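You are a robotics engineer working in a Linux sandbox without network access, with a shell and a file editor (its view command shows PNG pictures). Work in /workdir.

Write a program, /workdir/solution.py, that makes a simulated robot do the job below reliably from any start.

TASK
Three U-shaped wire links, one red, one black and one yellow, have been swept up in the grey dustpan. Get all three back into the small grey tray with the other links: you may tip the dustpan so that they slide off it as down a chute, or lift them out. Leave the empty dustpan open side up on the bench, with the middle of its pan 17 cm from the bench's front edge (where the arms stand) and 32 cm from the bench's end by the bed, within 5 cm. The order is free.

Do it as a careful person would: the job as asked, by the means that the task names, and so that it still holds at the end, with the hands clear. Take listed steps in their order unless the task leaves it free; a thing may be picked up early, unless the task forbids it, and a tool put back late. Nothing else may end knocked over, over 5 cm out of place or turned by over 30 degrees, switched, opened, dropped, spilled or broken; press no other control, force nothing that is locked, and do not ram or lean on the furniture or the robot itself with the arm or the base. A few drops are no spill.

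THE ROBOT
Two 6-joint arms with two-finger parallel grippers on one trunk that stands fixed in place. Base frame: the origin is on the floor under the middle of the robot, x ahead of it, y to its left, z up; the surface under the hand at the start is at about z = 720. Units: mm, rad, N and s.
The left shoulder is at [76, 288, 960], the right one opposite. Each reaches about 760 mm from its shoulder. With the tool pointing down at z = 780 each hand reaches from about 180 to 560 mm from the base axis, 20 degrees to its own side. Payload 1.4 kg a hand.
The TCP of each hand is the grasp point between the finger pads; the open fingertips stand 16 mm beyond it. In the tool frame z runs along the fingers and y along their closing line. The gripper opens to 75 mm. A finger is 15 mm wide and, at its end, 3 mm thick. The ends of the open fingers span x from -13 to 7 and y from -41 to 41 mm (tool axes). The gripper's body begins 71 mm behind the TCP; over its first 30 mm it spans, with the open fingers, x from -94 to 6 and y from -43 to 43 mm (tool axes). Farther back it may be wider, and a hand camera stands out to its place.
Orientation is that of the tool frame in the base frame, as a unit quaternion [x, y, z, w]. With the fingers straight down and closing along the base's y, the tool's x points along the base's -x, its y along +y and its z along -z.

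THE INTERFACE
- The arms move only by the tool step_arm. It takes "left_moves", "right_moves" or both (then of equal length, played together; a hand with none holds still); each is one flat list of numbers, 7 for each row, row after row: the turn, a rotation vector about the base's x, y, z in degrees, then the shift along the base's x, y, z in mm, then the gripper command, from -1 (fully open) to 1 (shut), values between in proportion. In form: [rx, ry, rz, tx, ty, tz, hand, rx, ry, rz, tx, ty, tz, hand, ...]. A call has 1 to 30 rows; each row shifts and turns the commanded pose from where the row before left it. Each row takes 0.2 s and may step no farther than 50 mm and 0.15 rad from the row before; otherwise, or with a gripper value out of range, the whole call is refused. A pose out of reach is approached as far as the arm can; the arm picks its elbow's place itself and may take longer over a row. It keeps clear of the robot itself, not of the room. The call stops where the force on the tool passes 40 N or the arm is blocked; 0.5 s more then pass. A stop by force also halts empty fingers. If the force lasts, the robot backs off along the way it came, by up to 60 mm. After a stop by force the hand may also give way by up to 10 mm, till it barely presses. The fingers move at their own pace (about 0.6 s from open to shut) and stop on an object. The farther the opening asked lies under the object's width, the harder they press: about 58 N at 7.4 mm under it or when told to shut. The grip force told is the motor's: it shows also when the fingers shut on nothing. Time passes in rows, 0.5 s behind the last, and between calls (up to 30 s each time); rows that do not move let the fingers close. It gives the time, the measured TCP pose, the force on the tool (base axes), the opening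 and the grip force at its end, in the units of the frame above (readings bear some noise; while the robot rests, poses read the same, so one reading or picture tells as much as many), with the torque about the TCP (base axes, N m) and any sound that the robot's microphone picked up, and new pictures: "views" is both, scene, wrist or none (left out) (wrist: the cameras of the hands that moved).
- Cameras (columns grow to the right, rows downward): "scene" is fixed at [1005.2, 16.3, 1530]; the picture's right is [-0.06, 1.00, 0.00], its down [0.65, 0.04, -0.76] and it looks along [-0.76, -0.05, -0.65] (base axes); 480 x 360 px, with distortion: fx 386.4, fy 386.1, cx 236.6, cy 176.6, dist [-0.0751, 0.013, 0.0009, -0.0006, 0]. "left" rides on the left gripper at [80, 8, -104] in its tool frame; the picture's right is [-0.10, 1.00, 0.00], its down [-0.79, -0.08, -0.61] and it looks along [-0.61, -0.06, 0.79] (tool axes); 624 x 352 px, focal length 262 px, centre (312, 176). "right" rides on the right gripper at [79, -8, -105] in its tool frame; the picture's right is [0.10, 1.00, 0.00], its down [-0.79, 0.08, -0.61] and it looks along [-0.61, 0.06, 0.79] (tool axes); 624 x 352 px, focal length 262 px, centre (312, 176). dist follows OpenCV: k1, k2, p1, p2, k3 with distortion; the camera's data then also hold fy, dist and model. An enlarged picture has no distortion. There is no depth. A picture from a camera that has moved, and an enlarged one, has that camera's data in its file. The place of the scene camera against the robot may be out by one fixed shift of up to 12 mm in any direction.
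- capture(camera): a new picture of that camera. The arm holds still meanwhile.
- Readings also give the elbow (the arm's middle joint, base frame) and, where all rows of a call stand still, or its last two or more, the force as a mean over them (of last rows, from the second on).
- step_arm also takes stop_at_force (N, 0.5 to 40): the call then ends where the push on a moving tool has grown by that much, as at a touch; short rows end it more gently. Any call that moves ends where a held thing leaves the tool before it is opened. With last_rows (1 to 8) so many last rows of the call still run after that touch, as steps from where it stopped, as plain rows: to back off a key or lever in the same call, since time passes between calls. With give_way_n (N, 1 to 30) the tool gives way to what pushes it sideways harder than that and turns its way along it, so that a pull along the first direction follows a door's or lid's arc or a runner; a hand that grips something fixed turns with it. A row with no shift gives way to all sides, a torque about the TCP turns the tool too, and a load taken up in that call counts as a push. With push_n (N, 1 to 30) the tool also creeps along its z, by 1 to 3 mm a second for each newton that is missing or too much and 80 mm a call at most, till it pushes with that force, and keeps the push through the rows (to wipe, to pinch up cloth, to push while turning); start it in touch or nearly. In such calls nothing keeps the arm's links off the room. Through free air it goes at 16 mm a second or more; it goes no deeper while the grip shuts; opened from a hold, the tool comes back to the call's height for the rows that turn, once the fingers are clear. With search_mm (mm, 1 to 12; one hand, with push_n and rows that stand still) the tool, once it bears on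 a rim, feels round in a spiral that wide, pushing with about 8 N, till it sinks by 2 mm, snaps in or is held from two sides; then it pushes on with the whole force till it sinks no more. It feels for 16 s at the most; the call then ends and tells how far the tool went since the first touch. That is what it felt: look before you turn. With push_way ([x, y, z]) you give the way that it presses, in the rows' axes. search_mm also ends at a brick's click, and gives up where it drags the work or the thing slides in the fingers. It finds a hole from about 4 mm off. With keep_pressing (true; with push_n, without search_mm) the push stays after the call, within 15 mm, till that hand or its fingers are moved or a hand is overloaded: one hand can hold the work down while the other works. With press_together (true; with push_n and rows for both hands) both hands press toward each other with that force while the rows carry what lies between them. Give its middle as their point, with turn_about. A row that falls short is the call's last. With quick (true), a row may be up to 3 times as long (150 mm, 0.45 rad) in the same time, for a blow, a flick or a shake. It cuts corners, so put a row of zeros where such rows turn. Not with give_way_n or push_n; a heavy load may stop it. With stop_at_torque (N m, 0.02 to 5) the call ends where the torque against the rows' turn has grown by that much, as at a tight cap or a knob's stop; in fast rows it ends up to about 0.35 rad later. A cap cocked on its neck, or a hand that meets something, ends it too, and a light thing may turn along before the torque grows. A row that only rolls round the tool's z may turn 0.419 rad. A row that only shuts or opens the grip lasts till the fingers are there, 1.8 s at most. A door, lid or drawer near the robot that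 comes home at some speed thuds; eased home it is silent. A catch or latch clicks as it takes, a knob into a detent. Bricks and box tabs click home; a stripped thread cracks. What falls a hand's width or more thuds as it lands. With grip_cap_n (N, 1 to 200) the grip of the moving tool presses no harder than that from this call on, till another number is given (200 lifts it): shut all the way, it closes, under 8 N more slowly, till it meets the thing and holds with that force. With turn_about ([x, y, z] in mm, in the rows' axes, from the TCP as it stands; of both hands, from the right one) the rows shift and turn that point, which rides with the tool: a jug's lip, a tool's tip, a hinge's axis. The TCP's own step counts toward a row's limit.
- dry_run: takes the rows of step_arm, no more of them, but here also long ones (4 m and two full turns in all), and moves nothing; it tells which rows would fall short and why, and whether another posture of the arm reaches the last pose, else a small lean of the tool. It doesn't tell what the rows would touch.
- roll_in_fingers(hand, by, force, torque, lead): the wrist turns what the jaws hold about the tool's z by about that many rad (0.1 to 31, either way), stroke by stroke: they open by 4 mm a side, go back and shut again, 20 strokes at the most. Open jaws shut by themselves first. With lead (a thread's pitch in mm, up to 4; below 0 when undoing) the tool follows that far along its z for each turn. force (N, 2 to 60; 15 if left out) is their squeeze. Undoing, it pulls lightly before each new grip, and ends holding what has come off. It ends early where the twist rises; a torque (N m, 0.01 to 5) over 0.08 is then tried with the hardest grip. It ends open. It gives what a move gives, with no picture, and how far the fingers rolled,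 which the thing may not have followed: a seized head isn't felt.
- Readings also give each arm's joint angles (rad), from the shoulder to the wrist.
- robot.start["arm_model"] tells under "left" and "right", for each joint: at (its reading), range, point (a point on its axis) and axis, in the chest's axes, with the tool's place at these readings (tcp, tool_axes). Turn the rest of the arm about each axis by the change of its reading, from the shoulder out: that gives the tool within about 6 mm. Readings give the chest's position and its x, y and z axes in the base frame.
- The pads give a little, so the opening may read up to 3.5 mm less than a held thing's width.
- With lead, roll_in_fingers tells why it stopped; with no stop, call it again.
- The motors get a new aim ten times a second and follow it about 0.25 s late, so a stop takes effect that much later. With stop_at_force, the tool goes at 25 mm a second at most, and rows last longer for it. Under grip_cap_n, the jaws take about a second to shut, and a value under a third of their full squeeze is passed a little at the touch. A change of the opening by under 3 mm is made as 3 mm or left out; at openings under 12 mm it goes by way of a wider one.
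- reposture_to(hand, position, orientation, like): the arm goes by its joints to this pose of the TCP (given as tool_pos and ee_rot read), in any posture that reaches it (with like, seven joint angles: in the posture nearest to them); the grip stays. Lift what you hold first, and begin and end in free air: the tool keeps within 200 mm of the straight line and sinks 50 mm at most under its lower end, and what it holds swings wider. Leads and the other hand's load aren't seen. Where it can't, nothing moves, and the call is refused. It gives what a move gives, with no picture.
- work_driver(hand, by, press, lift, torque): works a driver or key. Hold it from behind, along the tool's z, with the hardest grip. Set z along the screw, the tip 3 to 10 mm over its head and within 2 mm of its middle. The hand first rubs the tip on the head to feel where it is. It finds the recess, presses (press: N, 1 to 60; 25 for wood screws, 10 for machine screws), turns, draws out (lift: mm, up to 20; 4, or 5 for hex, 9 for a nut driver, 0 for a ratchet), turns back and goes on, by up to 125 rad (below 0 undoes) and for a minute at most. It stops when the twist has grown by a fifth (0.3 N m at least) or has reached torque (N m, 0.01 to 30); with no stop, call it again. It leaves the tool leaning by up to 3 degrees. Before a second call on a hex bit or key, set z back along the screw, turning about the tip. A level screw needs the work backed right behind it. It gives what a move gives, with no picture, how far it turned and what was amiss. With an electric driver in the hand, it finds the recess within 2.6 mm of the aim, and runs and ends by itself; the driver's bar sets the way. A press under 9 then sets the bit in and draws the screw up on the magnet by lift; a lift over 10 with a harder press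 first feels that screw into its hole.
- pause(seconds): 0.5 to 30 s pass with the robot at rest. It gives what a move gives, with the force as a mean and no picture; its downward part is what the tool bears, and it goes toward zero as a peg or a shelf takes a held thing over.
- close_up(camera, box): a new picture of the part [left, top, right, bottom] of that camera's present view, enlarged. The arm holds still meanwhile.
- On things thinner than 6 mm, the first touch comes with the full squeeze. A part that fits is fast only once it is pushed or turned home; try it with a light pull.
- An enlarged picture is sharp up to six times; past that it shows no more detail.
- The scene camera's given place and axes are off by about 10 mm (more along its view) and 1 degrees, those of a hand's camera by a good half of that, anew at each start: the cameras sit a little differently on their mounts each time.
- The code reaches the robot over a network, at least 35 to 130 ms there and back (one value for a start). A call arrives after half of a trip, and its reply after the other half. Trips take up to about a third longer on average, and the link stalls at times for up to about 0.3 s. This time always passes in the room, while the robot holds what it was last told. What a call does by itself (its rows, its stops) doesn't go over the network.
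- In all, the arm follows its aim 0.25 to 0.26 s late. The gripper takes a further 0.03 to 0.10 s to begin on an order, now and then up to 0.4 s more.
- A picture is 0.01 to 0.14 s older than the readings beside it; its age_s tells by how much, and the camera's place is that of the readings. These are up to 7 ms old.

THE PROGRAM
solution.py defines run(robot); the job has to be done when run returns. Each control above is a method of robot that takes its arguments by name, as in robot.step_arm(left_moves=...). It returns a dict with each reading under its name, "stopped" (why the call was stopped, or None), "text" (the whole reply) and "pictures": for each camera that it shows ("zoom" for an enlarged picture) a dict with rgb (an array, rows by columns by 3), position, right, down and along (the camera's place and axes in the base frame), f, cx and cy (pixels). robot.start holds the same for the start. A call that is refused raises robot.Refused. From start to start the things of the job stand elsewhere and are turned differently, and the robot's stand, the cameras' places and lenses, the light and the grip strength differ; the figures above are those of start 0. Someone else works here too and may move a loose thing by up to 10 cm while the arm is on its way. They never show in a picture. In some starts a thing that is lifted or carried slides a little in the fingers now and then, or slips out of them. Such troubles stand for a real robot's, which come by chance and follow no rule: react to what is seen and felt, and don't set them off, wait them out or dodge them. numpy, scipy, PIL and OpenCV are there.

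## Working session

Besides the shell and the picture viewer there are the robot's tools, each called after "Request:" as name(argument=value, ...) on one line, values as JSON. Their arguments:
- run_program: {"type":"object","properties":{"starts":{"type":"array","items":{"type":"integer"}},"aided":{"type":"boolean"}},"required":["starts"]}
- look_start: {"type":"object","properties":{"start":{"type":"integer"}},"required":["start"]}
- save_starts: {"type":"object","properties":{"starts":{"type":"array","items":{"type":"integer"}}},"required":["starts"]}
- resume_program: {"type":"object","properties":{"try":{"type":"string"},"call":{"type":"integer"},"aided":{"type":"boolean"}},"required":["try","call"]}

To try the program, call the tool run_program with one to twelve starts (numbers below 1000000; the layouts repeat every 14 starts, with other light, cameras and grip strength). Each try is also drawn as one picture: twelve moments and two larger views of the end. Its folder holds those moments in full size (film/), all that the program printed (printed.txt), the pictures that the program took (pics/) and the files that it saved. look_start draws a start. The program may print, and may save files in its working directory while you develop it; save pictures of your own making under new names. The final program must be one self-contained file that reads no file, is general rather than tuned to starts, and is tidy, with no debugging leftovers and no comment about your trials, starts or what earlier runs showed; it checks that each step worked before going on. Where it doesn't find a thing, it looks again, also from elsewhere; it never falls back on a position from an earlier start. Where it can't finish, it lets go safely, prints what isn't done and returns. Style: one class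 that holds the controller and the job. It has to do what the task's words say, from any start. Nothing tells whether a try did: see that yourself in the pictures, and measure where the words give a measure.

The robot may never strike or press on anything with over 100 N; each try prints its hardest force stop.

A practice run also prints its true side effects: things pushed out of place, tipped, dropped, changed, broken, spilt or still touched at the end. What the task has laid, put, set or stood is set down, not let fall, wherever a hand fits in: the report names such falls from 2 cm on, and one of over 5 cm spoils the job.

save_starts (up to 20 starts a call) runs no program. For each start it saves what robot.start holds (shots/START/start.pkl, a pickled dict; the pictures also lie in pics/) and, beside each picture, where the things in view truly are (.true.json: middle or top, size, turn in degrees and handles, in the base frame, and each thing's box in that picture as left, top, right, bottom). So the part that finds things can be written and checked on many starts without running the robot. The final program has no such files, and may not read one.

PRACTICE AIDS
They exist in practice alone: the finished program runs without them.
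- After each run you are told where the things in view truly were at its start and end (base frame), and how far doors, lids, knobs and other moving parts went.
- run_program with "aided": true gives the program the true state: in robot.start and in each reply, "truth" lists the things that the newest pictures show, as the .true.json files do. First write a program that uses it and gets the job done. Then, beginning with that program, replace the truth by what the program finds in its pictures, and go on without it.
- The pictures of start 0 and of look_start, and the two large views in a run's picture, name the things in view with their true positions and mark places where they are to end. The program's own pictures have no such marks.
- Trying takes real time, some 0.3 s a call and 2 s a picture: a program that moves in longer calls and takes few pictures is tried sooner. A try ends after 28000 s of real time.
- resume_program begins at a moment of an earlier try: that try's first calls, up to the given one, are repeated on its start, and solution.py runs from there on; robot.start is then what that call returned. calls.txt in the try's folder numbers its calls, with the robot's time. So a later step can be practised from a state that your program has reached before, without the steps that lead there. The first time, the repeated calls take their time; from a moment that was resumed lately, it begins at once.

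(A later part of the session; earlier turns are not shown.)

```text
truly, at the end (base frame, mm): narrow red wire link middle [243.0, 283.0, 725.0], turned -58.0 degrees; grey link tray middle [275.0, 255.0, 731.0], turned 120.0 degrees; narrow black wire link middle [267.0, 245.0, 725.0], turned -59.0 degrees; narrow yellow wire link middle [291.0, 205.0, 725.0], turned -59.0 degrees; dustpan middle [332.0, -249.0, 752.0], turned 91.0 degrees; bench front top [300.0, 50.0, 720.0], turned -90.0 degrees; wide orange wire link middle [273.0, 322.0, 725.0], turned -115.0 degrees; wide grey wire link middle [300.0, 277.0, 725.0], turned -138.0 degrees; wide white wire link middle [326.0, 231.0, 725.0], turned -161.0 degrees; white charging cable middle [451.0, 399.0, 749.0]; charging cable plug middle [458.0, 211.0, 723.0], turned -78.0 degrees; white charger middle [490.0, 519.0, 771.0], turned -77.0 degrees; empty blister pack middle [553.0, 392.0, 725.0], turned -28.0 degrees; 8 cm straight yellow wire middle [570.0, -185.0, 732.0]; power strip middle [478.0, 572.0, 735.0], turned -77.0 degrees; black lamp cord middle [296.0, 651.0, 738.0]
truly, parts that move: breaker lever turns from -22 (shut) to 22 (open) degrees: -22 at the start, -22 to -22 on the way, -22 at the end; green rocker switch turns from -8 (shut) to 8 (open) degrees: -8 at the start, -8 to -8 on the way, -8 at the end; long-nose pliers handle turns from 0 (shut) to 32 (open) degrees: 4 at the start, 4 to 4 on the way, 4 at the end; combination pliers handle turns from 0 (shut) to 32 (open) degrees: 0 at the start, 0 to 0 on the way, 0 at the end
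The left hand takes the yellow link to the tray.
The left hand takes the black link to the tray.
The right hand takes the red link to the other.
The left hand takes the red link to the tray.
The dustpan goes to its place.
Done: the three links lie in the tray and the dustpan stands in its place.

start 59: the program ran to its end; ended at 268 s after 137 calls; force stops 0; side effects: none; picture: runs/027_start59/film.png
truly, at the start (base frame, mm): narrow red wire link middle [400.0, -73.0, 725.0], turned -90.0 degrees; grey link tray middle [256.0, 209.0, 731.0], turned 18.0 degrees; narrow black wire link middle [350.0, -54.0, 725.0], turned -90.0 degrees; narrow yellow wire link middle [300.0, -73.0, 725.0], turned -90.0 degrees; dustpan middle [350.0, -118.0, 752.0], turned 90.0 degrees; bench front top [300.0, 50.0, 720.0], turned -90.0 degrees; wide grey wire link middle [272.0, 180.0, 725.0], turned 120.0 degrees; wide orange wire link middle [322.0, 198.0, 725.0], turned 143.0 degrees; wide white wire link middle [222.0, 164.0, 725.0], turned 97.0 degrees; charging cable plug middle [458.0, 212.0, 723.0], turned -78.0 degrees; breaker lever middle [588.0, 101.0, 779.0], turned to -22.0 degrees (shut -22.0, open 22.0); 8 cm straight yellow wire middle [570.0, -185.0, 732.0]; yellow feed lead middle [626.0, 114.0, 780.0]; green rocker switch middle [600.0, 9.0, 765.0], turned to -8.0 degrees (shut -8.0, open 8.0); red switch lead middle [608.0, 38.0, 752.0]; white charging cable middle [451.0, 399.0, 749.0]
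truly, at the end (base frame, mm): narrow red wire link middle [225.0, 213.0, 725.0], turned -75.0 degrees; grey link tray middle [256.0, 209.0, 731.0], turned 18.0 degrees; narrow black wire link middle [259.0, 224.0, 725.0], turned -76.0 degrees; narrow yellow wire link middle [295.0, 244.0, 725.0], turned -74.0 degrees; dustpan middle [335.0, -240.0, 752.0], turned 90.0 degrees; bench front top [300.0, 50.0, 720.0], turned -90.0 degrees; wide orange wire link middle [322.0, 198.0, 725.0], turned 143.0 degrees; wide grey wire link middle [272.0, 180.0, 725.0], turned 120.0 degrees; wide white wire link middle [222.0, 164.0, 725.0], turned 97.0 degrees; white charging cable middle [451.0, 399.0, 749.0]; charging cable plug middle [458.0, 212.0, 723.0], turned -78.0 degrees; white charger middle [490.0, 519.0, 771.0], turned -77.0 degrees; empty blister pack middle [552.0, 392.0, 725.0], turned -28.0 degrees; power strip middle [478.0, 572.0, 735.0], turned -77.0 degrees; black lamp cord middle [296.0, 651.0, 738.0]; 8 cm straight yellow wire middle [570.0, -185.0, 732.0]
truly, parts that move: breaker lever turns from -22 (shut) to 22 (open) degrees: -22 at the start, -22 to -22 on the way, -22 at the end; green rocker switch turns from -8 (shut) to 8 (open) degrees: -8 at the start, -8 to -8 on the way, -8 at the end; long-nose pliers handle turns from 0 (shut) to 32 (open) degrees: 4 at the start, 4 to 4 on the way, 4 at the end; combination pliers handle turns from 0 (shut) to 32 (open) degrees: 0 at the start, 0 to 0 on the way, 0 at the end
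The left hand takes the yellow link to the tray.
The left hand takes the black link to the tray.
Setback: the black link has slipped out of the left hand.
The left hand takes the black link to the tray.
The right hand takes the red link to the other.
The left hand takes the red link to the tray.
Setback: the red link has slipped out of the left hand.
The left hand takes the red link to the tray.
The dustpan goes to its place.
Done: the three links lie in the tray and the dustpan stands in its place.
```

```bash
cd /workdir; python3 - <<'EOF'
import numpy as np
D={48:((257,143,-89),(297,146,-91),(338,148,-88),(289,128,1),(280,-253),(250,50)),
49:((299,292,-75),(334,297,-75),(372,304,-74),(332,282,9),(331,-199),(300,100)),
50:((287,177,-46),(322,206,59),(354,246,46),(329,199,47),(386,-238),(350,50)),
51:((281,292,31),(295,254,32),(313,207,-73),(313,254,110),(383,-250),(350,50)),
52:((246,83,-90),(284,85,-61),(332,91,1),(284,112,178),(391,-287),(350,0)),
53:((247,242,-60),(281,255,-60),(313,276,-74),(283,240,25),(336,-234),(300,50)),
54:((273,291,-127),(291,327,-60),(283,262,59),(296,290,88),(381,-205),(350,100)),
55:((285,221,44),(320,199,46),(354,176,46),(305,184,-34),(324,-254),(300,50)),
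56:((284,185,45),(316,217,45),(350,251,47),(298,233,-137),(326,-293),(300,0)),
57:((333,95,-30),(322,54,164),(361,160,-28),(316,126,-117),(333,-287),(300,0)),
58:((243,283,-58),(267,245,-59),(291,205,-59),(275,255,120),(332,-249),(300,50)),
59:((225,213,-75),(259,224,-76),(295,244,-74),(256,209,18),(335,-240),(300,50))}
for s,(r,b,y,t,p,f) in D.items():
    a=np.radians(t[2]); R=np.array([[np.cos(a),np.sin(a)],[-np.sin(a),np.cos(a)]])
    loc=[R@(np.array(l[:2])-t[:2]) for l in (r,b,y)]
    print(s,[tuple(np.round(l).astype(int).tolist()) for l in loc],'in' if all(abs(l[0])<80 and abs(l[1])<55 for l in loc) else 'OUT','pan err %.0f'%np.hypot(p[0]-f[0]-40,p[1]-f[1]+291))
EOF
tail -32 runs/027_start52/calls.txt | tr '\n' ';'
```

```text
48 [(-32, 16), (8, 18), (49, 19)] in pan err 16
49 [(-31, 15), (4, 15), (43, 15)] in pan err 12
50 [(-45, 16), (0, 10), (51, 14)] in pan err 5
51 [(47, 17), (6, 17), (-44, 16)] in pan err 11
52 [(37, 30), (-1, 27), (-49, 19)] in pan err 4
53 [(-32, 17), (5, 14), (42, 20)] in pan err 8
54 [(0, 23), (37, 6), (-28, 12)] in pan err 17
55 [(-37, 19), (4, 21), (45, 21)] in pan err 21
56 [(43, 26), (-2, 24), (-50, 22)] in pan err 14
57 [(20, 29), (61, 38), (-51, 25)] in pan err 8
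58 [(40, 14), (-5, 12), (-51, 11)] in pan err 11
59 [(-28, 13), (7, 13), (48, 21)] in pan err 5
119 234.4 s step_arm;120 236.1 s step_arm;121 241.9 s step_arm;122 242.0 s capture;123 243.4 s close_up;124 243.8 s close_up;125 250.3 s step_arm;126 251.1 s step_arm;127 253.1 s step_arm;128 253.9 s step_arm;129 256.0 s step_arm;130 261.0 s step_arm;131 261.1 s capture;132 262.6 s close_up;133 262.9 s close_up;134 269.4 s step_arm;135 270.2 s step_arm;136 272.2 s step_arm;137 273.2 s step_arm;138 274.5 s step_arm;139 276.4 s step_arm;140 278.6 s step_arm;141 280.0 s step_arm;142 282.4 s step_arm;143 283.7 s step_arm;144 285.3 s step_arm;145 286.5 s step_arm;146 288.1 s step_arm;147 294.0 s step_arm;148 294.1 s capture;149 295.6 s close_up;150 296.0 s close_up;
```

View /workdir/runs/027_start52/film.png

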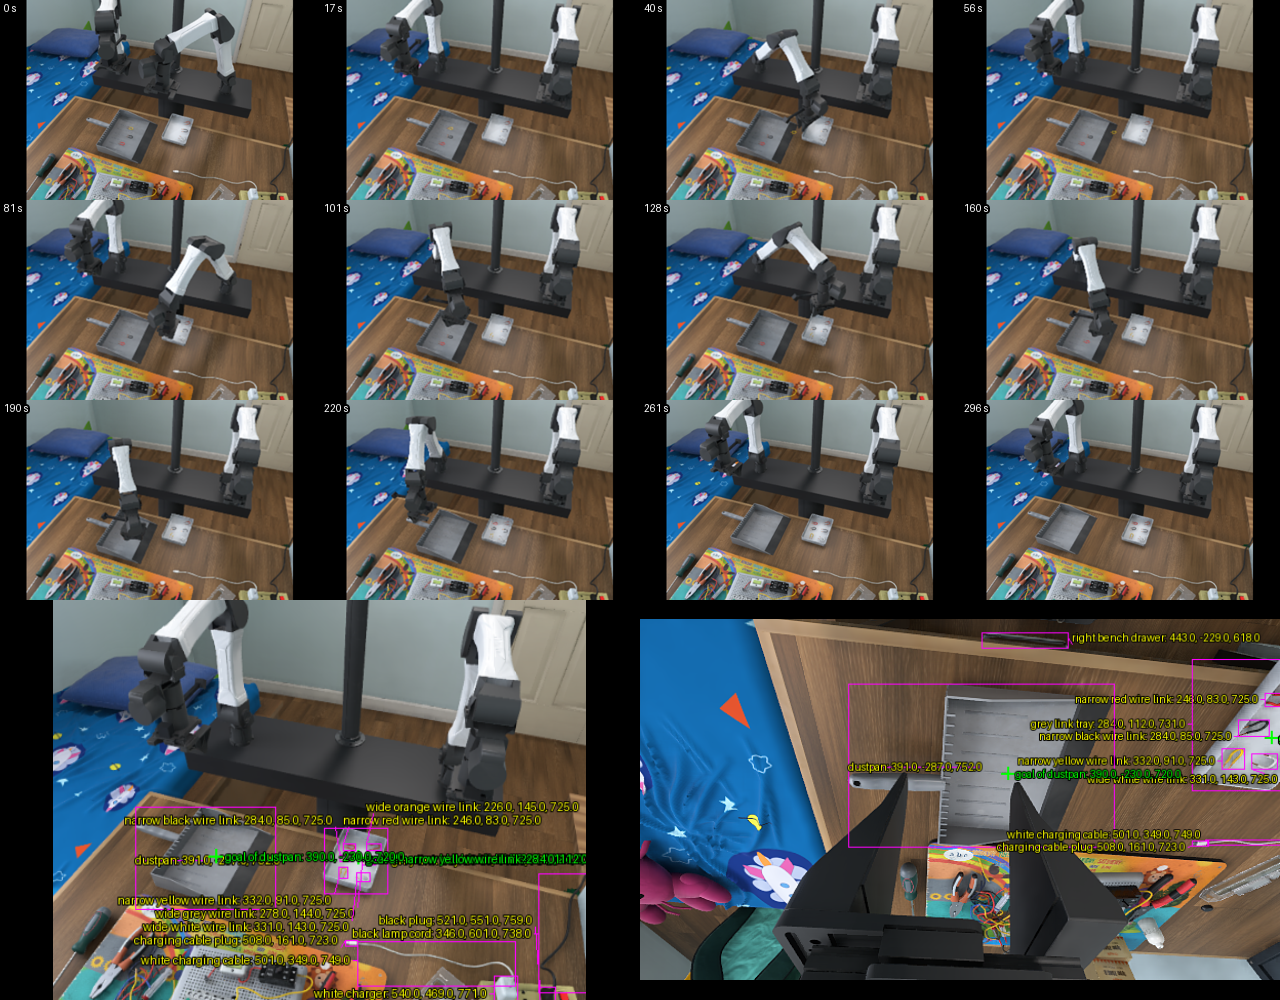

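Request:
run_program(starts=[1400,2801,14002,70003,140004,210005,350006,490007,630008,770009,840012,980013], aided=false)

```text
start 1400: the program ran to its end; ended at 257 s after 134 calls; force stops 0; side effects: none; picture: runs/028_start1400/film.png
truly, at the start (base frame, mm): narrow red wire link middle [400.0, -124.0, 725.0], turned -90.0 degrees; grey link tray middle [298.0, 233.0, 731.0], turned -137.0 degrees; narrow black wire link middle [350.0, -104.0, 725.0], turned -90.0 degrees; narrow yellow wire link middle [300.0, -124.0, 725.0], turned -90.0 degrees; dustpan middle [350.0, -168.0, 752.0], turned 90.0 degrees; bench front top [300.0, 0.0, 720.0], turned -90.0 degrees; wide orange wire link middle [234.0, 215.0, 725.0], turned -12.0 degrees; charging cable plug middle [458.0, 161.0, 723.0], turned -78.0 degrees; wide grey wire link middle [271.0, 252.0, 725.0], turned -35.0 degrees; wide white wire link middle [309.0, 288.0, 725.0], turned -58.0 degrees; breaker lever middle [588.0, 51.0, 779.0], turned to -22.0 degrees (shut -22.0, open 22.0); yellow feed lead middle [626.0, 63.0, 780.0]; green rocker switch middle [600.0, -41.0, 765.0], turned to -8.0 degrees (shut -8.0, open 8.0); red switch lead middle [608.0, -12.0, 752.0]; white charging cable middle [451.0, 349.0, 749.0]; long-nose pliers middle [630.0, 148.0, 737.0], turned -8.0 degrees
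truly, at the end (base frame, mm): narrow red wire link middle [282.0, 178.0, 725.0], turned -45.0 degrees; grey link tray middle [297.0, 228.0, 731.0], turned -137.0 degrees; narrow black wire link middle [313.0, 213.0, 725.0], turned 45.0 degrees; narrow yellow wire link middle [349.0, 245.0, 725.0], turned 45.0 degrees; dustpan middle [339.0, -282.0, 752.0], turned 90.0 degrees; bench front top [300.0, 0.0, 720.0], turned -90.0 degrees; wide white wire link middle [309.0, 284.0, 725.0], turned -58.0 degrees; wide grey wire link middle [270.0, 248.0, 725.0], turned -35.0 degrees; wide orange wire link middle [232.0, 211.0, 725.0], turned -12.0 degrees; white charging cable middle [451.0, 349.0, 749.0]; white charger middle [490.0, 469.0, 771.0], turned -77.0 degrees; charging cable plug middle [458.0, 161.0, 723.0], turned -78.0 degrees; empty blister pack middle [553.0, 342.0, 725.0], turned -28.0 degrees; black plug middle [471.0, 551.0, 759.0], turned -77.0 degrees; power strip middle [478.0, 522.0, 735.0], turned -77.0 degrees; black lamp cord middle [296.0, 601.0, 738.0]
truly, parts that move: breaker lever turns from -22 (shut) to 22 (open) degrees: -22 at the start, -22 to -22 on the way, -22 at the end; green rocker switch turns from -8 (shut) to 8 (open) degrees: -8 at the start, -8 to -8 on the way, -8 at the end; long-nose pliers handle turns from 0 (shut) to 32 (open) degrees: 4 at the start, 4 to 4 on the way, 4 at the end; combination pliers handle turns from 0 (shut) to 32 (open) degrees: 0 at the start, 0 to 0 on the way, 0 at the end
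The left hand takes the yellow link to the tray.
The right hand takes the black link to the other.
The left hand takes the black link to the tray.
The right hand takes the red link to the other.
The left hand takes the red link to the tray.
The dustpan goes to its place.
Done: the three links lie in the tray and the dustpan stands in its place.

start 2801: the program ran to its end; ended at 220 s after 112 calls; force stops 0; side effects: none; picture: runs/028_start2801/film.png
truly, at the start (base frame, mm): narrow red wire link middle [400.0, -124.0, 725.0], turned -90.0 degrees; grey link tray middle [316.0, 126.0, 731.0], turned -117.0 degrees; narrow black wire link middle [350.0, -104.0, 725.0], turned -90.0 degrees; narrow yellow wire link middle [300.0, -124.0, 725.0], turned -90.0 degrees; dustpan middle [350.0, -168.0, 752.0], turned 90.0 degrees; bench front top [300.0, 0.0, 720.0], turned -90.0 degrees; wide orange wire link middle [261.0, 88.0, 725.0], turned 8.0 degrees; wide grey wire link middle [284.0, 135.0, 725.0], turned -15.0 degrees; wide white wire link middle [308.0, 182.0, 725.0], turned -38.0 degrees; 8 cm straight yellow wire middle [570.0, -235.0, 732.0]; charging cable plug middle [458.0, 161.0, 723.0], turned -78.0 degrees; 8 cm gently bent dark blue wire middle [614.0, -231.0, 731.0]; green rocker switch middle [600.0, -41.0, 765.0], turned to -8.0 degrees (shut -8.0, open 8.0); 7 cm J-shaped black wire middle [648.0, -213.0, 735.0]; 5 cm straight red wire middle [645.0, -189.0, 731.0]; combination pliers handle middle [655.0, -265.0, 737.0], turned to 0.0 degrees (shut 0.0, open 32.0)
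truly, at the end (base frame, mm): narrow red wire link middle [335.0, 109.0, 725.0], turned -15.0 degrees; grey link tray middle [316.0, 126.0, 731.0], turned -117.0 degrees; narrow black wire link middle [352.0, 157.0, 725.0], turned -105.0 degrees; narrow yellow wire link middle [323.0, 70.0, 725.0], turned -30.0 degrees; dustpan middle [336.0, -292.0, 752.0], turned 90.0 degrees; bench front top [300.0, 0.0, 720.0], turned -90.0 degrees; white charging cable middle [451.0, 349.0, 749.0]; wide white wire link middle [308.0, 182.0, 725.0], turned -38.0 degrees; wide grey wire link middle [284.0, 135.0, 725.0], turned -15.0 degrees; white charger middle [490.0, 469.0, 771.0], turned -77.0 degrees; wide orange wire link middle [261.0, 88.0, 725.0], turned 8.0 degrees; black lamp cord middle [296.0, 601.0, 738.0]; charging cable plug middle [458.0, 161.0, 723.0], turned -78.0 degrees; black plug middle [471.0, 551.0, 759.0], turned -77.0 degrees; power strip middle [478.0, 522.0, 735.0], turned -77.0 degrees; empty blister pack middle [553.0, 342.0, 725.0], turned -28.0 degrees
truly, parts that move: green rocker switch turns from -8 (shut) to 8 (open) degrees: -8 at the start, -8 to -8 on the way, -8 at the end; combination pliers handle turns from 0 (shut) to 32 (open) degrees: 0 at the start, 0 to 0 on the way, 0 at the end; breaker lever turns from -22 (shut) to 22 (open) degrees: -22 at the start, -22 to -22 on the way, -22 at the end; long-nose pliers handle turns from 0 (shut) to 32 (open) degrees: 4 at the start, 4 to 4 on the way, 4 at the end; power strip switch turns from -10 (shut) to 10 (open) degrees: 10 at the start, 10 to 10 on the way, 10 at the end
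The right hand takes the yellow link to the tray.
The right hand takes the black link to the other.
The left hand takes the black link to the tray.
The right hand takes the red link to the tray.
The dustpan goes to its place.
Done: the three links lie in the tray and the dustpan stands in its place.

start 14002: the program ran to its end; ended at 202 s after 108 calls; force stops 0; side effects: none; picture: runs/028_start14002/film.png
truly, at the start (base frame, mm): narrow red wire link middle [400.0, -73.0, 725.0], turned -90.0 degrees; grey link tray middle [275.0, 255.0, 731.0], turned 120.0 degrees; narrow black wire link middle [350.0, -54.0, 725.0], turned -90.0 degrees; narrow yellow wire link middle [300.0, -73.0, 725.0], turned -90.0 degrees; dustpan middle [350.0, -118.0, 752.0], turned 90.0 degrees; bench front top [300.0, 50.0, 720.0], turned -90.0 degrees; wide white wire link middle [326.0, 231.0, 725.0], turned -161.0 degrees; charging cable plug middle [458.0, 212.0, 723.0], turned -78.0 degrees; wide grey wire link middle [300.0, 277.0, 725.0], turned -138.0 degrees; breaker lever middle [588.0, 101.0, 779.0], turned to -22.0 degrees (shut -22.0, open 22.0); 8 cm straight yellow wire middle [570.0, -185.0, 732.0]; green rocker switch middle [600.0, 9.0, 765.0], turned to -8.0 degrees (shut -8.0, open 8.0); yellow feed lead middle [626.0, 114.0, 780.0]; red switch lead middle [608.0, 38.0, 752.0]; 8 cm gently bent dark blue wire middle [614.0, -181.0, 731.0]; long-nose pliers middle [630.0, 198.0, 737.0], turned -8.0 degrees
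truly, at the end (base frame, mm): narrow red wire link middle [239.0, 286.0, 725.0], turned -61.0 degrees; grey link tray middle [275.0, 255.0, 731.0], turned 120.0 degrees; narrow black wire link middle [264.0, 248.0, 725.0], turned -61.0 degrees; narrow yellow wire link middle [285.0, 205.0, 725.0], turned -60.0 degrees; dustpan middle [332.0, -246.0, 752.0], turned 89.0 degrees; bench front top [300.0, 50.0, 720.0], turned -90.0 degrees; wide orange wire link middle [273.0, 322.0, 725.0], turned -115.0 degrees; wide grey wire link middle [300.0, 277.0, 725.0], turned -138.0 degrees; wide white wire link middle [326.0, 231.0, 725.0], turned -161.0 degrees; white charging cable middle [451.0, 399.0, 749.0]; charging cable plug middle [458.0, 212.0, 723.0], turned -78.0 degrees; white charger middle [490.0, 519.0, 771.0], turned -77.0 degrees; empty blister pack middle [552.0, 392.0, 725.0], turned -28.0 degrees; 8 cm straight yellow wire middle [570.0, -185.0, 732.0]; power strip middle [478.0, 572.0, 735.0], turned -77.0 degrees; black plug middle [471.0, 601.0, 759.0], turned -77.0 degrees
truly, parts that move: breaker lever turns from -22 (shut) to 22 (open) degrees: -22 at the start, -22 to -22 on the way, -22 at the end; green rocker switch turns from -8 (shut) to 8 (open) degrees: -8 at the start, -8 to -8 on the way, -8 at the end; long-nose pliers handle turns from 0 (shut) to 32 (open) degrees: 4 at the start, 4 to 4 on the way, 4 at the end; combination pliers handle turns from 0 (shut) to 32 (open) degrees: 0 at the start, 0 to 0 on the way, 0 at the end
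The left hand takes the yellow link to the tray.
The left hand takes the black link to the tray.
The right hand takes the red link to the other.
The left hand takes the red link to the tray.
The dustpan goes to its place.
Done: the three links lie in the tray and the dustpan stands in its place.

start 70003: the program ran to its end; ended at 206 s after 108 calls; force stops 0; side effects: none; picture: runs/028_start70003/film.png
truly, at the start (base frame, mm): narrow red wire link middle [400.0, -74.0, 725.0], turned -90.0 degrees; grey link tray middle [256.0, 209.0, 731.0], turned 18.0 degrees; narrow black wire link middle [350.0, -54.0, 725.0], turned -90.0 degrees; narrow yellow wire link middle [300.0, -74.0, 725.0], turned -90.0 degrees; dustpan middle [350.0, -118.0, 752.0], turned 90.0 degrees; bench front top [300.0, 50.0, 720.0], turned -90.0 degrees; wide grey wire link middle [272.0, 180.0, 725.0], turned 120.0 degrees; wide orange wire link middle [322.0, 198.0, 725.0], turned 143.0 degrees; charging cable plug middle [458.0, 211.0, 723.0], turned -78.0 degrees; 8 cm straight yellow wire middle [570.0, -185.0, 732.0]; breaker lever middle [588.0, 101.0, 779.0], turned to -22.0 degrees (shut -22.0, open 22.0); 8 cm gently bent dark blue wire middle [614.0, -181.0, 731.0]; green rocker switch middle [600.0, 9.0, 765.0], turned to -8.0 degrees (shut -8.0, open 8.0); yellow feed lead middle [626.0, 113.0, 780.0]; red switch lead middle [608.0, 38.0, 752.0]; 7 cm J-shaped black wire middle [648.0, -163.0, 735.0]
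truly, at the end (base frame, mm): narrow red wire link middle [226.0, 214.0, 725.0], turned -75.0 degrees; grey link tray middle [256.0, 209.0, 731.0], turned 18.0 degrees; narrow black wire link middle [258.0, 227.0, 725.0], turned -75.0 degrees; narrow yellow wire link middle [295.0, 244.0, 725.0], turned -75.0 degrees; dustpan middle [334.0, -251.0, 752.0], turned 90.0 degrees; bench front top [300.0, 50.0, 720.0], turned -90.0 degrees; wide orange wire link middle [322.0, 198.0, 725.0], turned 143.0 degrees; white charging cable middle [451.0, 399.0, 749.0]; wide grey wire link middle [272.0, 180.0, 725.0], turned 120.0 degrees; wide white wire link middle [222.0, 164.0, 725.0], turned 97.0 degrees; charging cable plug middle [458.0, 211.0, 723.0], turned -78.0 degrees; white charger middle [490.0, 519.0, 771.0], turned -77.0 degrees; empty blister pack middle [553.0, 392.0, 725.0], turned -28.0 degrees; 8 cm straight yellow wire middle [570.0, -185.0, 732.0]; power strip middle [478.0, 572.0, 735.0], turned -77.0 degrees; black plug middle [471.0, 601.0, 759.0], turned -77.0 degrees
truly, parts that move: breaker lever turns from -22 (shut) to 22 (open) degrees: -22 at the start, -22 to -22 on the way, -22 at the end; green rocker switch turns from -8 (shut) to 8 (open) degrees: -8 at the start, -8 to -8 on the way, -8 at the end; long-nose pliers handle turns from 0 (shut) to 32 (open) degrees: 4 at the start, 4 to 4 on the way, 4 at the end; combination pliers handle turns from 0 (shut) to 32 (open) degrees: 0 at the start, 0 to 0 on the way, 0 at the end
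The left hand takes the yellow link to the tray.
The left hand takes the black link to the tray.
The right hand takes the red link to the other.
The left hand takes the red link to the tray.
The dustpan goes to its place.
Done: the three links lie in the tray and the dustpan stands in its place.

start 140004: the program ran to its end; ended at 339 s after 171 calls; force stops 0; side effects: none; picture: runs/028_start140004/film.png
truly, at the start (base frame, mm): narrow red wire link middle [400.0, -124.0, 725.0], turned -90.0 degrees; grey link tray middle [280.0, 215.0, 731.0], turned 51.0 degrees; narrow black wire link middle [350.0, -104.0, 725.0], turned -90.0 degrees; narrow yellow wire link middle [300.0, -124.0, 725.0], turned -90.0 degrees; dustpan middle [350.0, -168.0, 752.0], turned 90.0 degrees; bench front top [300.0, 0.0, 720.0], turned -90.0 degrees; wide white wire link middle [276.0, 159.0, 725.0], turned 130.0 degrees; wide grey wire link middle [309.0, 199.0, 725.0], turned 153.0 degrees; wide orange wire link middle [342.0, 240.0, 725.0], turned 176.0 degrees; charging cable plug middle [458.0, 161.0, 723.0], turned -78.0 degrees; 8 cm straight yellow wire middle [570.0, -235.0, 732.0]; breaker lever middle [588.0, 51.0, 779.0], turned to -22.0 degrees (shut -22.0, open 22.0); 8 cm gently bent dark blue wire middle [614.0, -231.0, 731.0]; green rocker switch middle [600.0, -41.0, 765.0], turned to -8.0 degrees (shut -8.0, open 8.0); red switch lead middle [608.0, -12.0, 752.0]; yellow feed lead middle [626.0, 63.0, 780.0]
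truly, at the end (base frame, mm): narrow red wire link middle [243.0, 184.0, 725.0], turned 61.0 degrees; grey link tray middle [280.0, 215.0, 731.0], turned 51.0 degrees; narrow black wire link middle [264.0, 215.0, 725.0], turned 59.0 degrees; narrow yellow wire link middle [296.0, 254.0, 725.0], turned -89.0 degrees; dustpan middle [334.0, -288.0, 752.0], turned 90.0 degrees; bench front top [300.0, 0.0, 720.0], turned -90.0 degrees; wide orange wire link middle [342.0, 240.0, 725.0], turned 176.0 degrees; wide grey wire link middle [309.0, 199.0, 725.0], turned 153.0 degrees; wide white wire link middle [276.0, 159.0, 725.0], turned 130.0 degrees; white charging cable middle [451.0, 349.0, 749.0]; charging cable plug middle [458.0, 161.0, 723.0], turned -78.0 degrees; white charger middle [490.0, 469.0, 771.0], turned -77.0 degrees; empty blister pack middle [553.0, 342.0, 725.0], turned -28.0 degrees; black lamp cord middle [296.0, 601.0, 738.0]; black plug middle [471.0, 551.0, 759.0], turned -77.0 degrees; power strip middle [478.0, 522.0, 735.0], turned -77.0 degrees
truly, parts that move: breaker lever turns from -22 (shut) to 22 (open) degrees: -22 at the start, -22 to -22 on the way, -22 at the end; green rocker switch turns from -8 (shut) to 8 (open) degrees: -8 at the start, -8 to -8 on the way, -8 at the end; long-nose pliers handle turns from 0 (shut) to 32 (open) degrees: 4 at the start, 4 to 4 on the way, 4 at the end; power strip switch turns from -10 (shut) to 10 (open) degrees: 10 at the start, 10 to 10 on the way, 10 at the end; combination pliers handle turns from 0 (shut) to 32 (open) degrees: 0 at the start, 0 to 0 on the way, 0 at the end
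The right hand takes the yellow link to the other.
The left hand takes the yellow link to the tray.
The right hand takes the black link to the other.
The left hand takes the black link to the tray.
The right hand takes the red link to the other.
The left hand takes the red link to the tray.
Setback: the red link has slipped out of the left hand.
The left hand takes the red link to the tray.
The dustpan goes to its place.
Done: the three links lie in the tray and the dustpan stands in its place.

start 210005: the program ran to its end; ended at 204 s after 106 calls; force stops 0; side effects: none; picture: runs/028_start210005/film.png
truly, at the start (base frame, mm): narrow red wire link middle [400.0, -73.0, 725.0], turned -90.0 degrees; grey link tray middle [350.0, 225.0, 731.0], turned -96.0 degrees; narrow black wire link middle [350.0, -54.0, 725.0], turned -90.0 degrees; narrow yellow wire link middle [300.0, -73.0, 725.0], turned -90.0 degrees; dustpan middle [350.0, -118.0, 752.0], turned 90.0 degrees; bench front top [300.0, 50.0, 720.0], turned -90.0 degrees; wide orange wire link middle [312.0, 170.0, 725.0], turned 29.0 degrees; wide grey wire link middle [317.0, 222.0, 725.0], turned 6.0 degrees; charging cable plug middle [458.0, 212.0, 723.0], turned -78.0 degrees; wide white wire link middle [323.0, 274.0, 725.0], turned -17.0 degrees; breaker lever middle [588.0, 101.0, 779.0], turned to -22.0 degrees (shut -22.0, open 22.0); green rocker switch middle [600.0, 9.0, 765.0], turned to -8.0 degrees (shut -8.0, open 8.0); red switch lead middle [608.0, 38.0, 752.0]; yellow feed lead middle [626.0, 114.0, 780.0]; long-nose pliers middle [630.0, 198.0, 737.0], turned -8.0 degrees; wiring practice board middle [656.0, 33.0, 776.0], turned -83.0 degrees
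truly, at the end (base frame, mm): narrow red wire link middle [382.0, 272.0, 725.0], turned -15.0 degrees; grey link tray middle [350.0, 225.0, 731.0], turned -96.0 degrees; narrow black wire link middle [370.0, 236.0, 725.0], turned -90.0 degrees; narrow yellow wire link middle [366.0, 181.0, 725.0], turned -88.0 degrees; dustpan middle [335.0, -230.0, 752.0], turned 90.0 degrees; bench front top [300.0, 50.0, 720.0], turned -90.0 degrees; wide white wire link middle [323.0, 274.0, 725.0], turned -17.0 degrees; wide grey wire link middle [317.0, 222.0, 725.0], turned 6.0 degrees; wide orange wire link middle [312.0, 170.0, 725.0], turned 29.0 degrees; white charging cable middle [451.0, 399.0, 749.0]; charging cable plug middle [458.0, 212.0, 723.0], turned -78.0 degrees; white charger middle [490.0, 519.0, 771.0], turned -77.0 degrees; empty blister pack middle [552.0, 392.0, 725.0], turned -28.0 degrees; 8 cm straight yellow wire middle [570.0, -185.0, 732.0]; black lamp cord middle [296.0, 651.0, 738.0]; power strip middle [478.0, 572.0, 735.0], turned -77.0 degrees
truly, parts that move: breaker lever turns from -22 (shut) to 22 (open) degrees: -22 at the start, -22 to -22 on the way, -22 at the end; green rocker switch turns from -8 (shut) to 8 (open) degrees: -8 at the start, -8 to -8 on the way, -8 at the end; long-nose pliers handle turns from 0 (shut) to 32 (open) degrees: 4 at the start, 4 to 4 on the way, 4 at the end
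The left hand takes the yellow link to the tray.
The left hand takes the black link to the tray.
The right hand takes the red link to the other.
The left hand takes the red link to the tray.
The dustpan goes to its place.
Done: the three links lie in the tray and the dustpan stands in its place.

start 350006: the program ran to its end; ended at 207 s after 105 calls; force stops 0; side effects: none; picture: runs/028_start350006/film.png
truly, at the start (base frame, mm): narrow red wire link middle [350.0, -73.0, 725.0], turned -90.0 degrees; grey link tray middle [289.0, 128.0, 731.0], turned 1.0 degrees; narrow black wire link middle [300.0, -54.0, 725.0], turned -90.0 degrees; narrow yellow wire link middle [250.0, -73.0, 725.0], turned -90.0 degrees; dustpan middle [300.0, -118.0, 752.0], turned 90.0 degrees; bench front top [250.0, 50.0, 720.0], turned -90.0 degrees; wide grey wire link middle [296.0, 96.0, 725.0], turned 103.0 degrees; wide orange wire link middle [348.0, 97.0, 725.0], turned 126.0 degrees; wide white wire link middle [243.0, 95.0, 725.0], turned 80.0 degrees; charging cable plug middle [408.0, 212.0, 723.0], turned -78.0 degrees; breaker lever middle [538.0, 101.0, 779.0], turned to -22.0 degrees (shut -22.0, open 22.0); 8 cm straight yellow wire middle [520.0, -185.0, 732.0]; yellow feed lead middle [576.0, 114.0, 780.0]; green rocker switch middle [550.0, 9.0, 765.0], turned to -8.0 degrees (shut -8.0, open 8.0); 8 cm gently bent dark blue wire middle [564.0, -181.0, 731.0]; red switch lead middle [558.0, 38.0, 752.0]
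truly, at the end (base frame, mm): narrow red wire link middle [261.0, 146.0, 725.0], turned -90.0 degrees; grey link tray middle [290.0, 128.0, 731.0], turned 1.0 degrees; narrow black wire link middle [301.0, 147.0, 725.0], turned -91.0 degrees; narrow yellow wire link middle [339.0, 149.0, 725.0], turned -89.0 degrees; dustpan middle [286.0, -239.0, 752.0], turned 92.0 degrees; bench front top [250.0, 50.0, 720.0], turned -90.0 degrees; white charging cable middle [401.0, 399.0, 749.0]; charging cable plug middle [408.0, 212.0, 723.0], turned -78.0 degrees; wide grey wire link middle [297.0, 96.0, 725.0], turned 103.0 degrees; wide white wire link middle [244.0, 95.0, 725.0], turned 80.0 degrees; wide orange wire link middle [349.0, 98.0, 725.0], turned 126.0 degrees; white charger middle [440.0, 519.0, 771.0], turned -77.0 degrees; empty blister pack middle [502.0, 392.0, 725.0], turned -28.0 degrees; 8 cm straight yellow wire middle [520.0, -185.0, 732.0]; large cross-head screwdriver middle [622.0, -334.0, 733.0], turned 2.0 degrees; breaker lever middle [538.0, 101.0, 779.0], turned to -22.0 degrees (shut -22.0, open 22.0)
truly, parts that move: breaker lever turns from -22 (shut) to 22 (open) degrees: -22 at the start, -22 to -22 on the way, -22 at the end; green rocker switch turns from -8 (shut) to 8 (open) degrees: -8 at the start, -8 to -8 on the way, -8 at the end; long-nose pliers handle turns from 0 (shut) to 32 (open) degrees: 4 at the start, 4 to 4 on the way, 4 at the end; combination pliers handle turns from 0 (shut) to 32 (open) degrees: 0 at the start, 0 to 0 on the way, 0 at the end
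The left hand takes the yellow link to the tray.
The left hand takes the black link to the tray.
The left hand takes the red link to the tray.
The dustpan goes to its place.
Done: the three links lie in the tray and the dustpan stands in its place.

start 490007: the program ran to its end; ended at 181 s after 93 calls; force stops 0; side effects: none; picture: runs/028_start490007/film.png
truly, at the start (base frame, mm): narrow red wire link middle [400.0, -24.0, 725.0], turned -90.0 degrees; grey link tray middle [332.0, 282.0, 731.0], turned 9.0 degrees; narrow black wire link middle [350.0, -4.0, 725.0], turned -90.0 degrees; narrow yellow wire link middle [300.0, -24.0, 725.0], turned -90.0 degrees; dustpan middle [350.0, -68.0, 752.0], turned 90.0 degrees; bench front top [300.0, 100.0, 720.0], turned -90.0 degrees; wide white wire link middle [291.0, 243.0, 725.0], turned 88.0 degrees; wide grey wire link middle [343.0, 251.0, 725.0], turned 111.0 degrees; wide orange wire link middle [395.0, 260.0, 725.0], turned 134.0 degrees; charging cable plug middle [458.0, 261.0, 723.0], turned -78.0 degrees; breaker lever middle [588.0, 151.0, 779.0], turned to -22.0 degrees (shut -22.0, open 22.0); 8 cm straight yellow wire middle [570.0, -135.0, 732.0]; green rocker switch middle [600.0, 59.0, 765.0], turned to -8.0 degrees (shut -8.0, open 8.0); yellow feed lead middle [626.0, 163.0, 780.0]; red switch lead middle [608.0, 88.0, 752.0]; 8 cm gently bent dark blue wire middle [614.0, -131.0, 731.0]
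truly, at the end (base frame, mm): narrow red wire link middle [288.0, 298.0, 725.0], turned -76.0 degrees; grey link tray middle [332.0, 282.0, 731.0], turned 9.0 degrees; narrow black wire link middle [328.0, 296.0, 725.0], turned -75.0 degrees; narrow yellow wire link middle [368.0, 287.0, 725.0], turned -75.0 degrees; dustpan middle [338.0, -186.0, 752.0], turned 90.0 degrees; bench front top [300.0, 100.0, 720.0], turned -90.0 degrees; wide white wire link middle [291.0, 243.0, 725.0], turned 88.0 degrees; wide grey wire link middle [343.0, 251.0, 725.0], turned 111.0 degrees; wide orange wire link middle [395.0, 260.0, 725.0], turned 134.0 degrees; charging cable plug middle [458.0, 261.0, 723.0], turned -78.0 degrees; white charging cable middle [451.0, 449.0, 749.0]; feed lead breaker end middle [575.0, 184.0, 755.0], turned -82.0 degrees; breaker lever middle [588.0, 151.0, 779.0], turned to -22.0 degrees (shut -22.0, open 22.0); empty blister pack middle [553.0, 442.0, 725.0], turned -28.0 degrees; white charger middle [490.0, 569.0, 771.0], turned -77.0 degrees; long-nose pliers middle [630.0, 248.0, 737.0], turned -8.0 degrees
truly, parts that move: breaker lever turns from -22 (shut) to 22 (open) degrees: -22 at the start, -22 to -22 on the way, -22 at the end; green rocker switch turns from -8 (shut) to 8 (open) degrees: -8 at the start, -8 to -8 on the way, -8 at the end; long-nose pliers handle turns from 0 (shut) to 32 (open) degrees: 4 at the start, 4 to 4 on the way, 4 at the end; combination pliers handle turns from 0 (shut) to 32 (open) degrees: 0 at the start, 0 to 0 on the way, 0 at the end
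The left hand takes the yellow link to the tray.
Setback: the yellow link has slipped out of the left hand.
The left hand takes the black link to the tray.
The left hand takes the red link to the tray.
The dustpan goes to its place.
Done: the three links lie in the tray and the dustpan stands in its place.

start 630008: the program ran to its end; ended at 223 s after 119 calls; force stops 0; side effects: none; picture: runs/028_start630008/film.png
truly, at the start (base frame, mm): narrow red wire link middle [450.0, -73.0, 725.0], turned -90.0 degrees; grey link tray middle [329.0, 199.0, 731.0], turned 47.0 degrees; narrow black wire link middle [400.0, -54.0, 725.0], turned -90.0 degrees; narrow yellow wire link middle [350.0, -73.0, 725.0], turned -90.0 degrees; dustpan middle [400.0, -118.0, 752.0], turned 90.0 degrees; bench front top [350.0, 50.0, 720.0], turned -90.0 degrees; wide white wire link middle [322.0, 143.0, 725.0], turned 127.0 degrees; wide grey wire link middle [357.0, 182.0, 725.0], turned 149.0 degrees; wide orange wire link middle [392.0, 221.0, 725.0], turned 172.0 degrees; charging cable plug middle [508.0, 212.0, 723.0], turned -78.0 degrees; breaker lever middle [638.0, 101.0, 779.0], turned to -22.0 degrees (shut -22.0, open 22.0); green rocker switch middle [650.0, 9.0, 765.0], turned to -8.0 degrees (shut -8.0, open 8.0); yellow feed lead middle [676.0, 114.0, 780.0]; white charging cable middle [501.0, 399.0, 749.0]; long-nose pliers middle [680.0, 198.0, 737.0], turned -8.0 degrees; 8 cm straight yellow wire middle [620.0, -185.0, 732.0]
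truly, at the end (base frame, mm): narrow red wire link middle [286.0, 175.0, 725.0], turned 43.0 degrees; grey link tray middle [329.0, 199.0, 731.0], turned 47.0 degrees; narrow black wire link middle [319.0, 212.0, 725.0], turned 43.0 degrees; narrow yellow wire link middle [351.0, 252.0, 725.0], turned 48.0 degrees; dustpan middle [382.0, -270.0, 752.0], turned 90.0 degrees; bench front top [350.0, 50.0, 720.0], turned -90.0 degrees; wide orange wire link middle [392.0, 221.0, 725.0], turned 172.0 degrees; wide grey wire link middle [357.0, 182.0, 725.0], turned 149.0 degrees; wide white wire link middle [322.0, 143.0, 725.0], turned 127.0 degrees; charging cable plug middle [508.0, 212.0, 723.0], turned -78.0 degrees; white charging cable middle [501.0, 399.0, 749.0]; feed lead breaker end middle [625.0, 134.0, 755.0], turned -82.0 degrees; left bench drawer middle [443.0, 377.0, 618.0], slid to 0.0 (shut 0.0, open 340.0); white charger middle [540.0, 519.0, 771.0], turned -77.0 degrees; empty blister pack middle [602.0, 392.0, 725.0], turned -28.0 degrees; breaker lever middle [638.0, 101.0, 779.0], turned to -22.0 degrees (shut -22.0, open 22.0)
truly, parts that move: breaker lever turns from -22 (shut) to 22 (open) degrees: -22 at the start, -22 to -22 on the way, -22 at the end; green rocker switch turns from -8 (shut) to 8 (open) degrees: -8 at the start, -8 to -8 on the way, -8 at the end; left bench drawer slides from 0 (shut) to 340 (open) mm: 0 at the start, 0 to 0 on the way, 0 at the end; long-nose pliers handle turns from 0 (shut) to 32 (open) degrees: 4 at the start, 4 to 4 on the way, 4 at the end; combination pliers handle turns from 0 (shut) to 32 (open) degrees: 0 at the start, 0 to 0 on the way, 0 at the end
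The left hand takes the yellow link to the tray.
The left hand takes the black link to the tray.
The right hand takes the red link to the other.
The left hand takes the red link to the tray.
The dustpan goes to its place.
Done: the three links lie in the tray and the dustpan stands in its place.

start 770009: the program ran to its end; ended at 248 s after 127 calls; force stops 0; side effects: none; picture: runs/028_start770009/film.png
truly, at the start (base frame, mm): narrow red wire link middle [450.0, -73.0, 725.0], turned -90.0 degrees; grey link tray middle [313.0, 254.0, 731.0], turned 110.0 degrees; narrow black wire link middle [400.0, -54.0, 725.0], turned -90.0 degrees; narrow yellow wire link middle [350.0, -73.0, 725.0], turned -90.0 degrees; dustpan middle [400.0, -118.0, 752.0], turned 90.0 degrees; bench front top [350.0, 50.0, 720.0], turned -90.0 degrees; wide white wire link middle [360.0, 222.0, 725.0], turned -171.0 degrees; wide grey wire link middle [341.0, 271.0, 725.0], turned -147.0 degrees; wide orange wire link middle [322.0, 320.0, 725.0], turned -125.0 degrees; charging cable plug middle [508.0, 212.0, 723.0], turned -78.0 degrees; 8 cm straight yellow wire middle [620.0, -185.0, 732.0]; 8 cm gently bent dark blue wire middle [664.0, -181.0, 731.0]; breaker lever middle [638.0, 101.0, 779.0], turned to -22.0 degrees (shut -22.0, open 22.0); large cross-head screwdriver middle [722.0, -334.0, 733.0], turned 2.0 degrees; 7 cm J-shaped black wire middle [698.0, -163.0, 735.0]; combination pliers middle [712.0, -230.0, 737.0], turned -7.0 degrees
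truly, at the end (base frame, mm): narrow red wire link middle [284.0, 298.0, 725.0], turned -74.0 degrees; grey link tray middle [317.0, 256.0, 731.0], turned 111.0 degrees; narrow black wire link middle [300.0, 253.0, 725.0], turned -75.0 degrees; narrow yellow wire link middle [316.0, 210.0, 725.0], turned -74.0 degrees; dustpan middle [390.0, -230.0, 752.0], turned 90.0 degrees; bench front top [350.0, 50.0, 720.0], turned -90.0 degrees; wide orange wire link middle [325.0, 321.0, 725.0], turned -124.0 degrees; wide grey wire link middle [345.0, 273.0, 725.0], turned -147.0 degrees; wide white wire link middle [363.0, 224.0, 725.0], turned -170.0 degrees; white charging cable middle [501.0, 399.0, 749.0]; charging cable plug middle [508.0, 212.0, 723.0], turned -78.0 degrees; white charger middle [540.0, 519.0, 771.0], turned -77.0 degrees; black lamp cord middle [346.0, 651.0, 738.0]; right bench drawer middle [443.0, -179.0, 618.0], slid to 0.0 (shut 0.0, open 340.0); empty blister pack middle [602.0, 392.0, 725.0], turned -28.0 degrees; power strip middle [528.0, 572.0, 735.0], turned -77.0 degrees
truly, parts that move: breaker lever turns from -22 (shut) to 22 (open) degrees: -22 at the start, -22 to -22 on the way, -22 at the end; green rocker switch turns from -8 (shut) to 8 (open) degrees: -8 at the start, -8 to -8 on the way, -8 at the end; right bench drawer slides from 0 (shut) to 340 (open) mm: 0 at the start, 0 to 0 on the way, 0 at the end; long-nose pliers handle turns from 0 (shut) to 32 (open) degrees: 4 at the start, 4 to 4 on the way, 4 at the end; combination pliers handle turns from 0 (shut) to 32 (open) degrees: 0 at the start, 0 to 0 on the way, 0 at the end
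The left hand takes the yellow link to the tray.
The right hand takes the black link to the other.
The left hand takes the black link to the tray.
The right hand takes the red link to the other.
The left hand takes the red link to the tray.
The dustpan goes to its place.
Done: the three links lie in the tray and the dustpan stands in its place.

start 840012: the program ran to its end; ended at 237 s after 122 calls; force stops 0; side effects: none; picture: runs/028_start840012/film.png
truly, at the start (base frame, mm): narrow red wire link middle [450.0, -24.0, 725.0], turned -90.0 degrees; grey link tray middle [296.0, 290.0, 731.0], turned 88.0 degrees; narrow black wire link middle [400.0, -4.0, 725.0], turned -90.0 degrees; narrow yellow wire link middle [350.0, -24.0, 725.0], turned -90.0 degrees; dustpan middle [400.0, -68.0, 752.0], turned 90.0 degrees; bench front top [350.0, 100.0, 720.0], turned -90.0 degrees; wide white wire link middle [327.0, 243.0, 725.0], turned 167.0 degrees; wide grey wire link middle [329.0, 295.0, 725.0], turned -170.0 degrees; wide orange wire link middle [329.0, 348.0, 725.0], turned -147.0 degrees; charging cable plug middle [508.0, 261.0, 723.0], turned -78.0 degrees; 8 cm straight yellow wire middle [620.0, -135.0, 732.0]; breaker lever middle [638.0, 151.0, 779.0], turned to -22.0 degrees (shut -22.0, open 22.0); green rocker switch middle [650.0, 59.0, 765.0], turned to -8.0 degrees (shut -8.0, open 8.0); 8 cm gently bent dark blue wire middle [664.0, -131.0, 731.0]; red switch lead middle [658.0, 88.0, 752.0]; yellow feed lead middle [676.0, 163.0, 780.0]
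truly, at the end (base frame, mm): narrow red wire link middle [282.0, 293.0, 725.0], turned 29.0 degrees; grey link tray middle [298.0, 286.0, 731.0], turned 89.0 degrees; narrow black wire link middle [294.0, 321.0, 725.0], turned -59.0 degrees; narrow yellow wire link middle [286.0, 257.0, 725.0], turned 61.0 degrees; dustpan middle [384.0, -198.0, 752.0], turned 90.0 degrees; bench front top [350.0, 100.0, 720.0], turned -90.0 degrees; wide grey wire link middle [330.0, 292.0, 725.0], turned -170.0 degrees; wide white wire link middle [329.0, 239.0, 725.0], turned 167.0 degrees; wide orange wire link middle [331.0, 344.0, 725.0], turned -147.0 degrees; charging cable plug middle [508.0, 261.0, 723.0], turned -78.0 degrees; white charging cable middle [501.0, 449.0, 749.0]; left bench drawer middle [443.0, 427.0, 618.0], slid to 0.0 (shut 0.0, open 340.0); breaker lever middle [638.0, 151.0, 779.0], turned to -22.0 degrees (shut -22.0, open 22.0)
truly, parts that move: breaker lever turns from -22 (shut) to 22 (open) degrees: -22 at the start, -22 to -22 on the way, -22 at the end; green rocker switch turns from -8 (shut) to 8 (open) degrees: -8 at the start, -8 to -8 on the way, -8 at the end; right bench drawer slides from 0 (shut) to 340 (open) mm: 0 at the start, 0 to 0 on the way, 0 at the end; long-nose pliers handle turns from 0 (shut) to 32 (open) degrees: 4 at the start, 4 to 4 on the way, 4 at the end; left bench drawer slides from 0 (shut) to 340 (open) mm: 0 at the start, 0 to 0 on the way, 0 at the end; combination pliers handle turns from 0 (shut) to 32 (open) degrees: 0 at the start, 0 to 0 on the way, 0 at the end
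The left hand takes the yellow link to the tray.
The left hand takes the black link to the tray.
The right hand takes the red link to the other.
The left hand takes the red link to the tray.
The dustpan goes to its place.
Done: the three links lie in the tray and the dustpan stands in its place.

start 980013: the program ran to its end; ended at 274 s after 149 calls; force stops 0; side effects: none; picture: runs/028_start980013/film.png
truly, at the start (base frame, mm): narrow red wire link middle [400.0, -73.0, 725.0], turned -90.0 degrees; grey link tray middle [305.0, 184.0, 731.0], turned -34.0 degrees; narrow black wire link middle [350.0, -54.0, 725.0], turned -90.0 degrees; narrow yellow wire link middle [300.0, -73.0, 725.0], turned -90.0 degrees; dustpan middle [350.0, -118.0, 752.0], turned 90.0 degrees; bench front top [300.0, 50.0, 720.0], turned -90.0 degrees; wide orange wire link middle [336.0, 125.0, 725.0], turned 91.0 degrees; wide grey wire link middle [292.0, 154.0, 725.0], turned 68.0 degrees; charging cable plug middle [458.0, 212.0, 723.0], turned -78.0 degrees; 8 cm straight yellow wire middle [570.0, -185.0, 732.0]; breaker lever middle [588.0, 101.0, 779.0], turned to -22.0 degrees (shut -22.0, open 22.0); green rocker switch middle [600.0, 9.0, 765.0], turned to -8.0 degrees (shut -8.0, open 8.0); 8 cm gently bent dark blue wire middle [614.0, -181.0, 731.0]; yellow feed lead middle [626.0, 114.0, 780.0]; 7 cm J-shaped black wire middle [648.0, -163.0, 735.0]; 5 cm straight red wire middle [645.0, -139.0, 731.0]
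truly, at the end (base frame, mm): narrow red wire link middle [302.0, 154.0, 728.0], turned 12.0 degrees; grey link tray middle [305.0, 184.0, 731.0], turned -34.0 degrees; narrow black wire link middle [320.0, 197.0, 725.0], turned 46.0 degrees; narrow yellow wire link middle [360.0, 172.0, 725.0], turned -26.0 degrees; dustpan middle [338.0, -240.0, 752.0], turned 90.0 degrees; bench front top [300.0, 50.0, 720.0], turned -90.0 degrees; wide white wire link middle [249.0, 183.0, 725.0], turned 45.0 degrees; wide grey wire link middle [292.0, 154.0, 725.0], turned 68.0 degrees; white charging cable middle [451.0, 399.0, 749.0]; wide orange wire link middle [336.0, 125.0, 725.0], turned 91.0 degrees; charging cable plug middle [458.0, 212.0, 723.0], turned -78.0 degrees; white charger middle [490.0, 519.0, 771.0], turned -77.0 degrees; black lamp cord middle [296.0, 651.0, 738.0]; empty blister pack middle [552.0, 392.0, 725.0], turned -28.0 degrees; power strip middle [478.0, 572.0, 735.0], turned -77.0 degrees; black plug middle [471.0, 601.0, 759.0], turned -77.0 degrees
truly, parts that move: breaker lever turns from -22 (shut) to 22 (open) degrees: -22 at the start, -22 to -22 on the way, -22 at the end; green rocker switch turns from -8 (shut) to 8 (open) degrees: -8 at the start, -8 to -8 on the way, -8 at the end; long-nose pliers handle turns from 0 (shut) to 32 (open) degrees: 4 at the start, 4 to 4 on the way, 4 at the end; right bench drawer slides from 0 (shut) to 340 (open) mm: 0 at the start, 0 to 0 on the way, 0 at the end; power strip switch turns from -10 (shut) to 10 (open) degrees: 10 at the start, 10 to 10 on the way, 10 at the end; combination pliers handle turns from 0 (shut) to 32 (open) degrees: 0 at the start, 0 to 0 on the way, 0 at the end
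The left hand takes the yellow link to the tray.
Setback: the yellow link has slipped out of the left hand.
The left hand takes the yellow link to the tray.
Setback: the yellow link has slipped out of the left hand.
The left hand takes the yellow link to the tray.
The left hand takes the black link to the tray.
The right hand takes the red link to the other.
The left hand takes the red link to the tray.
Setback: the red link has slipped out of the left hand.
The dustpan goes to its place.
Done: the three links lie in the tray and the dustpan stands in its place.
```

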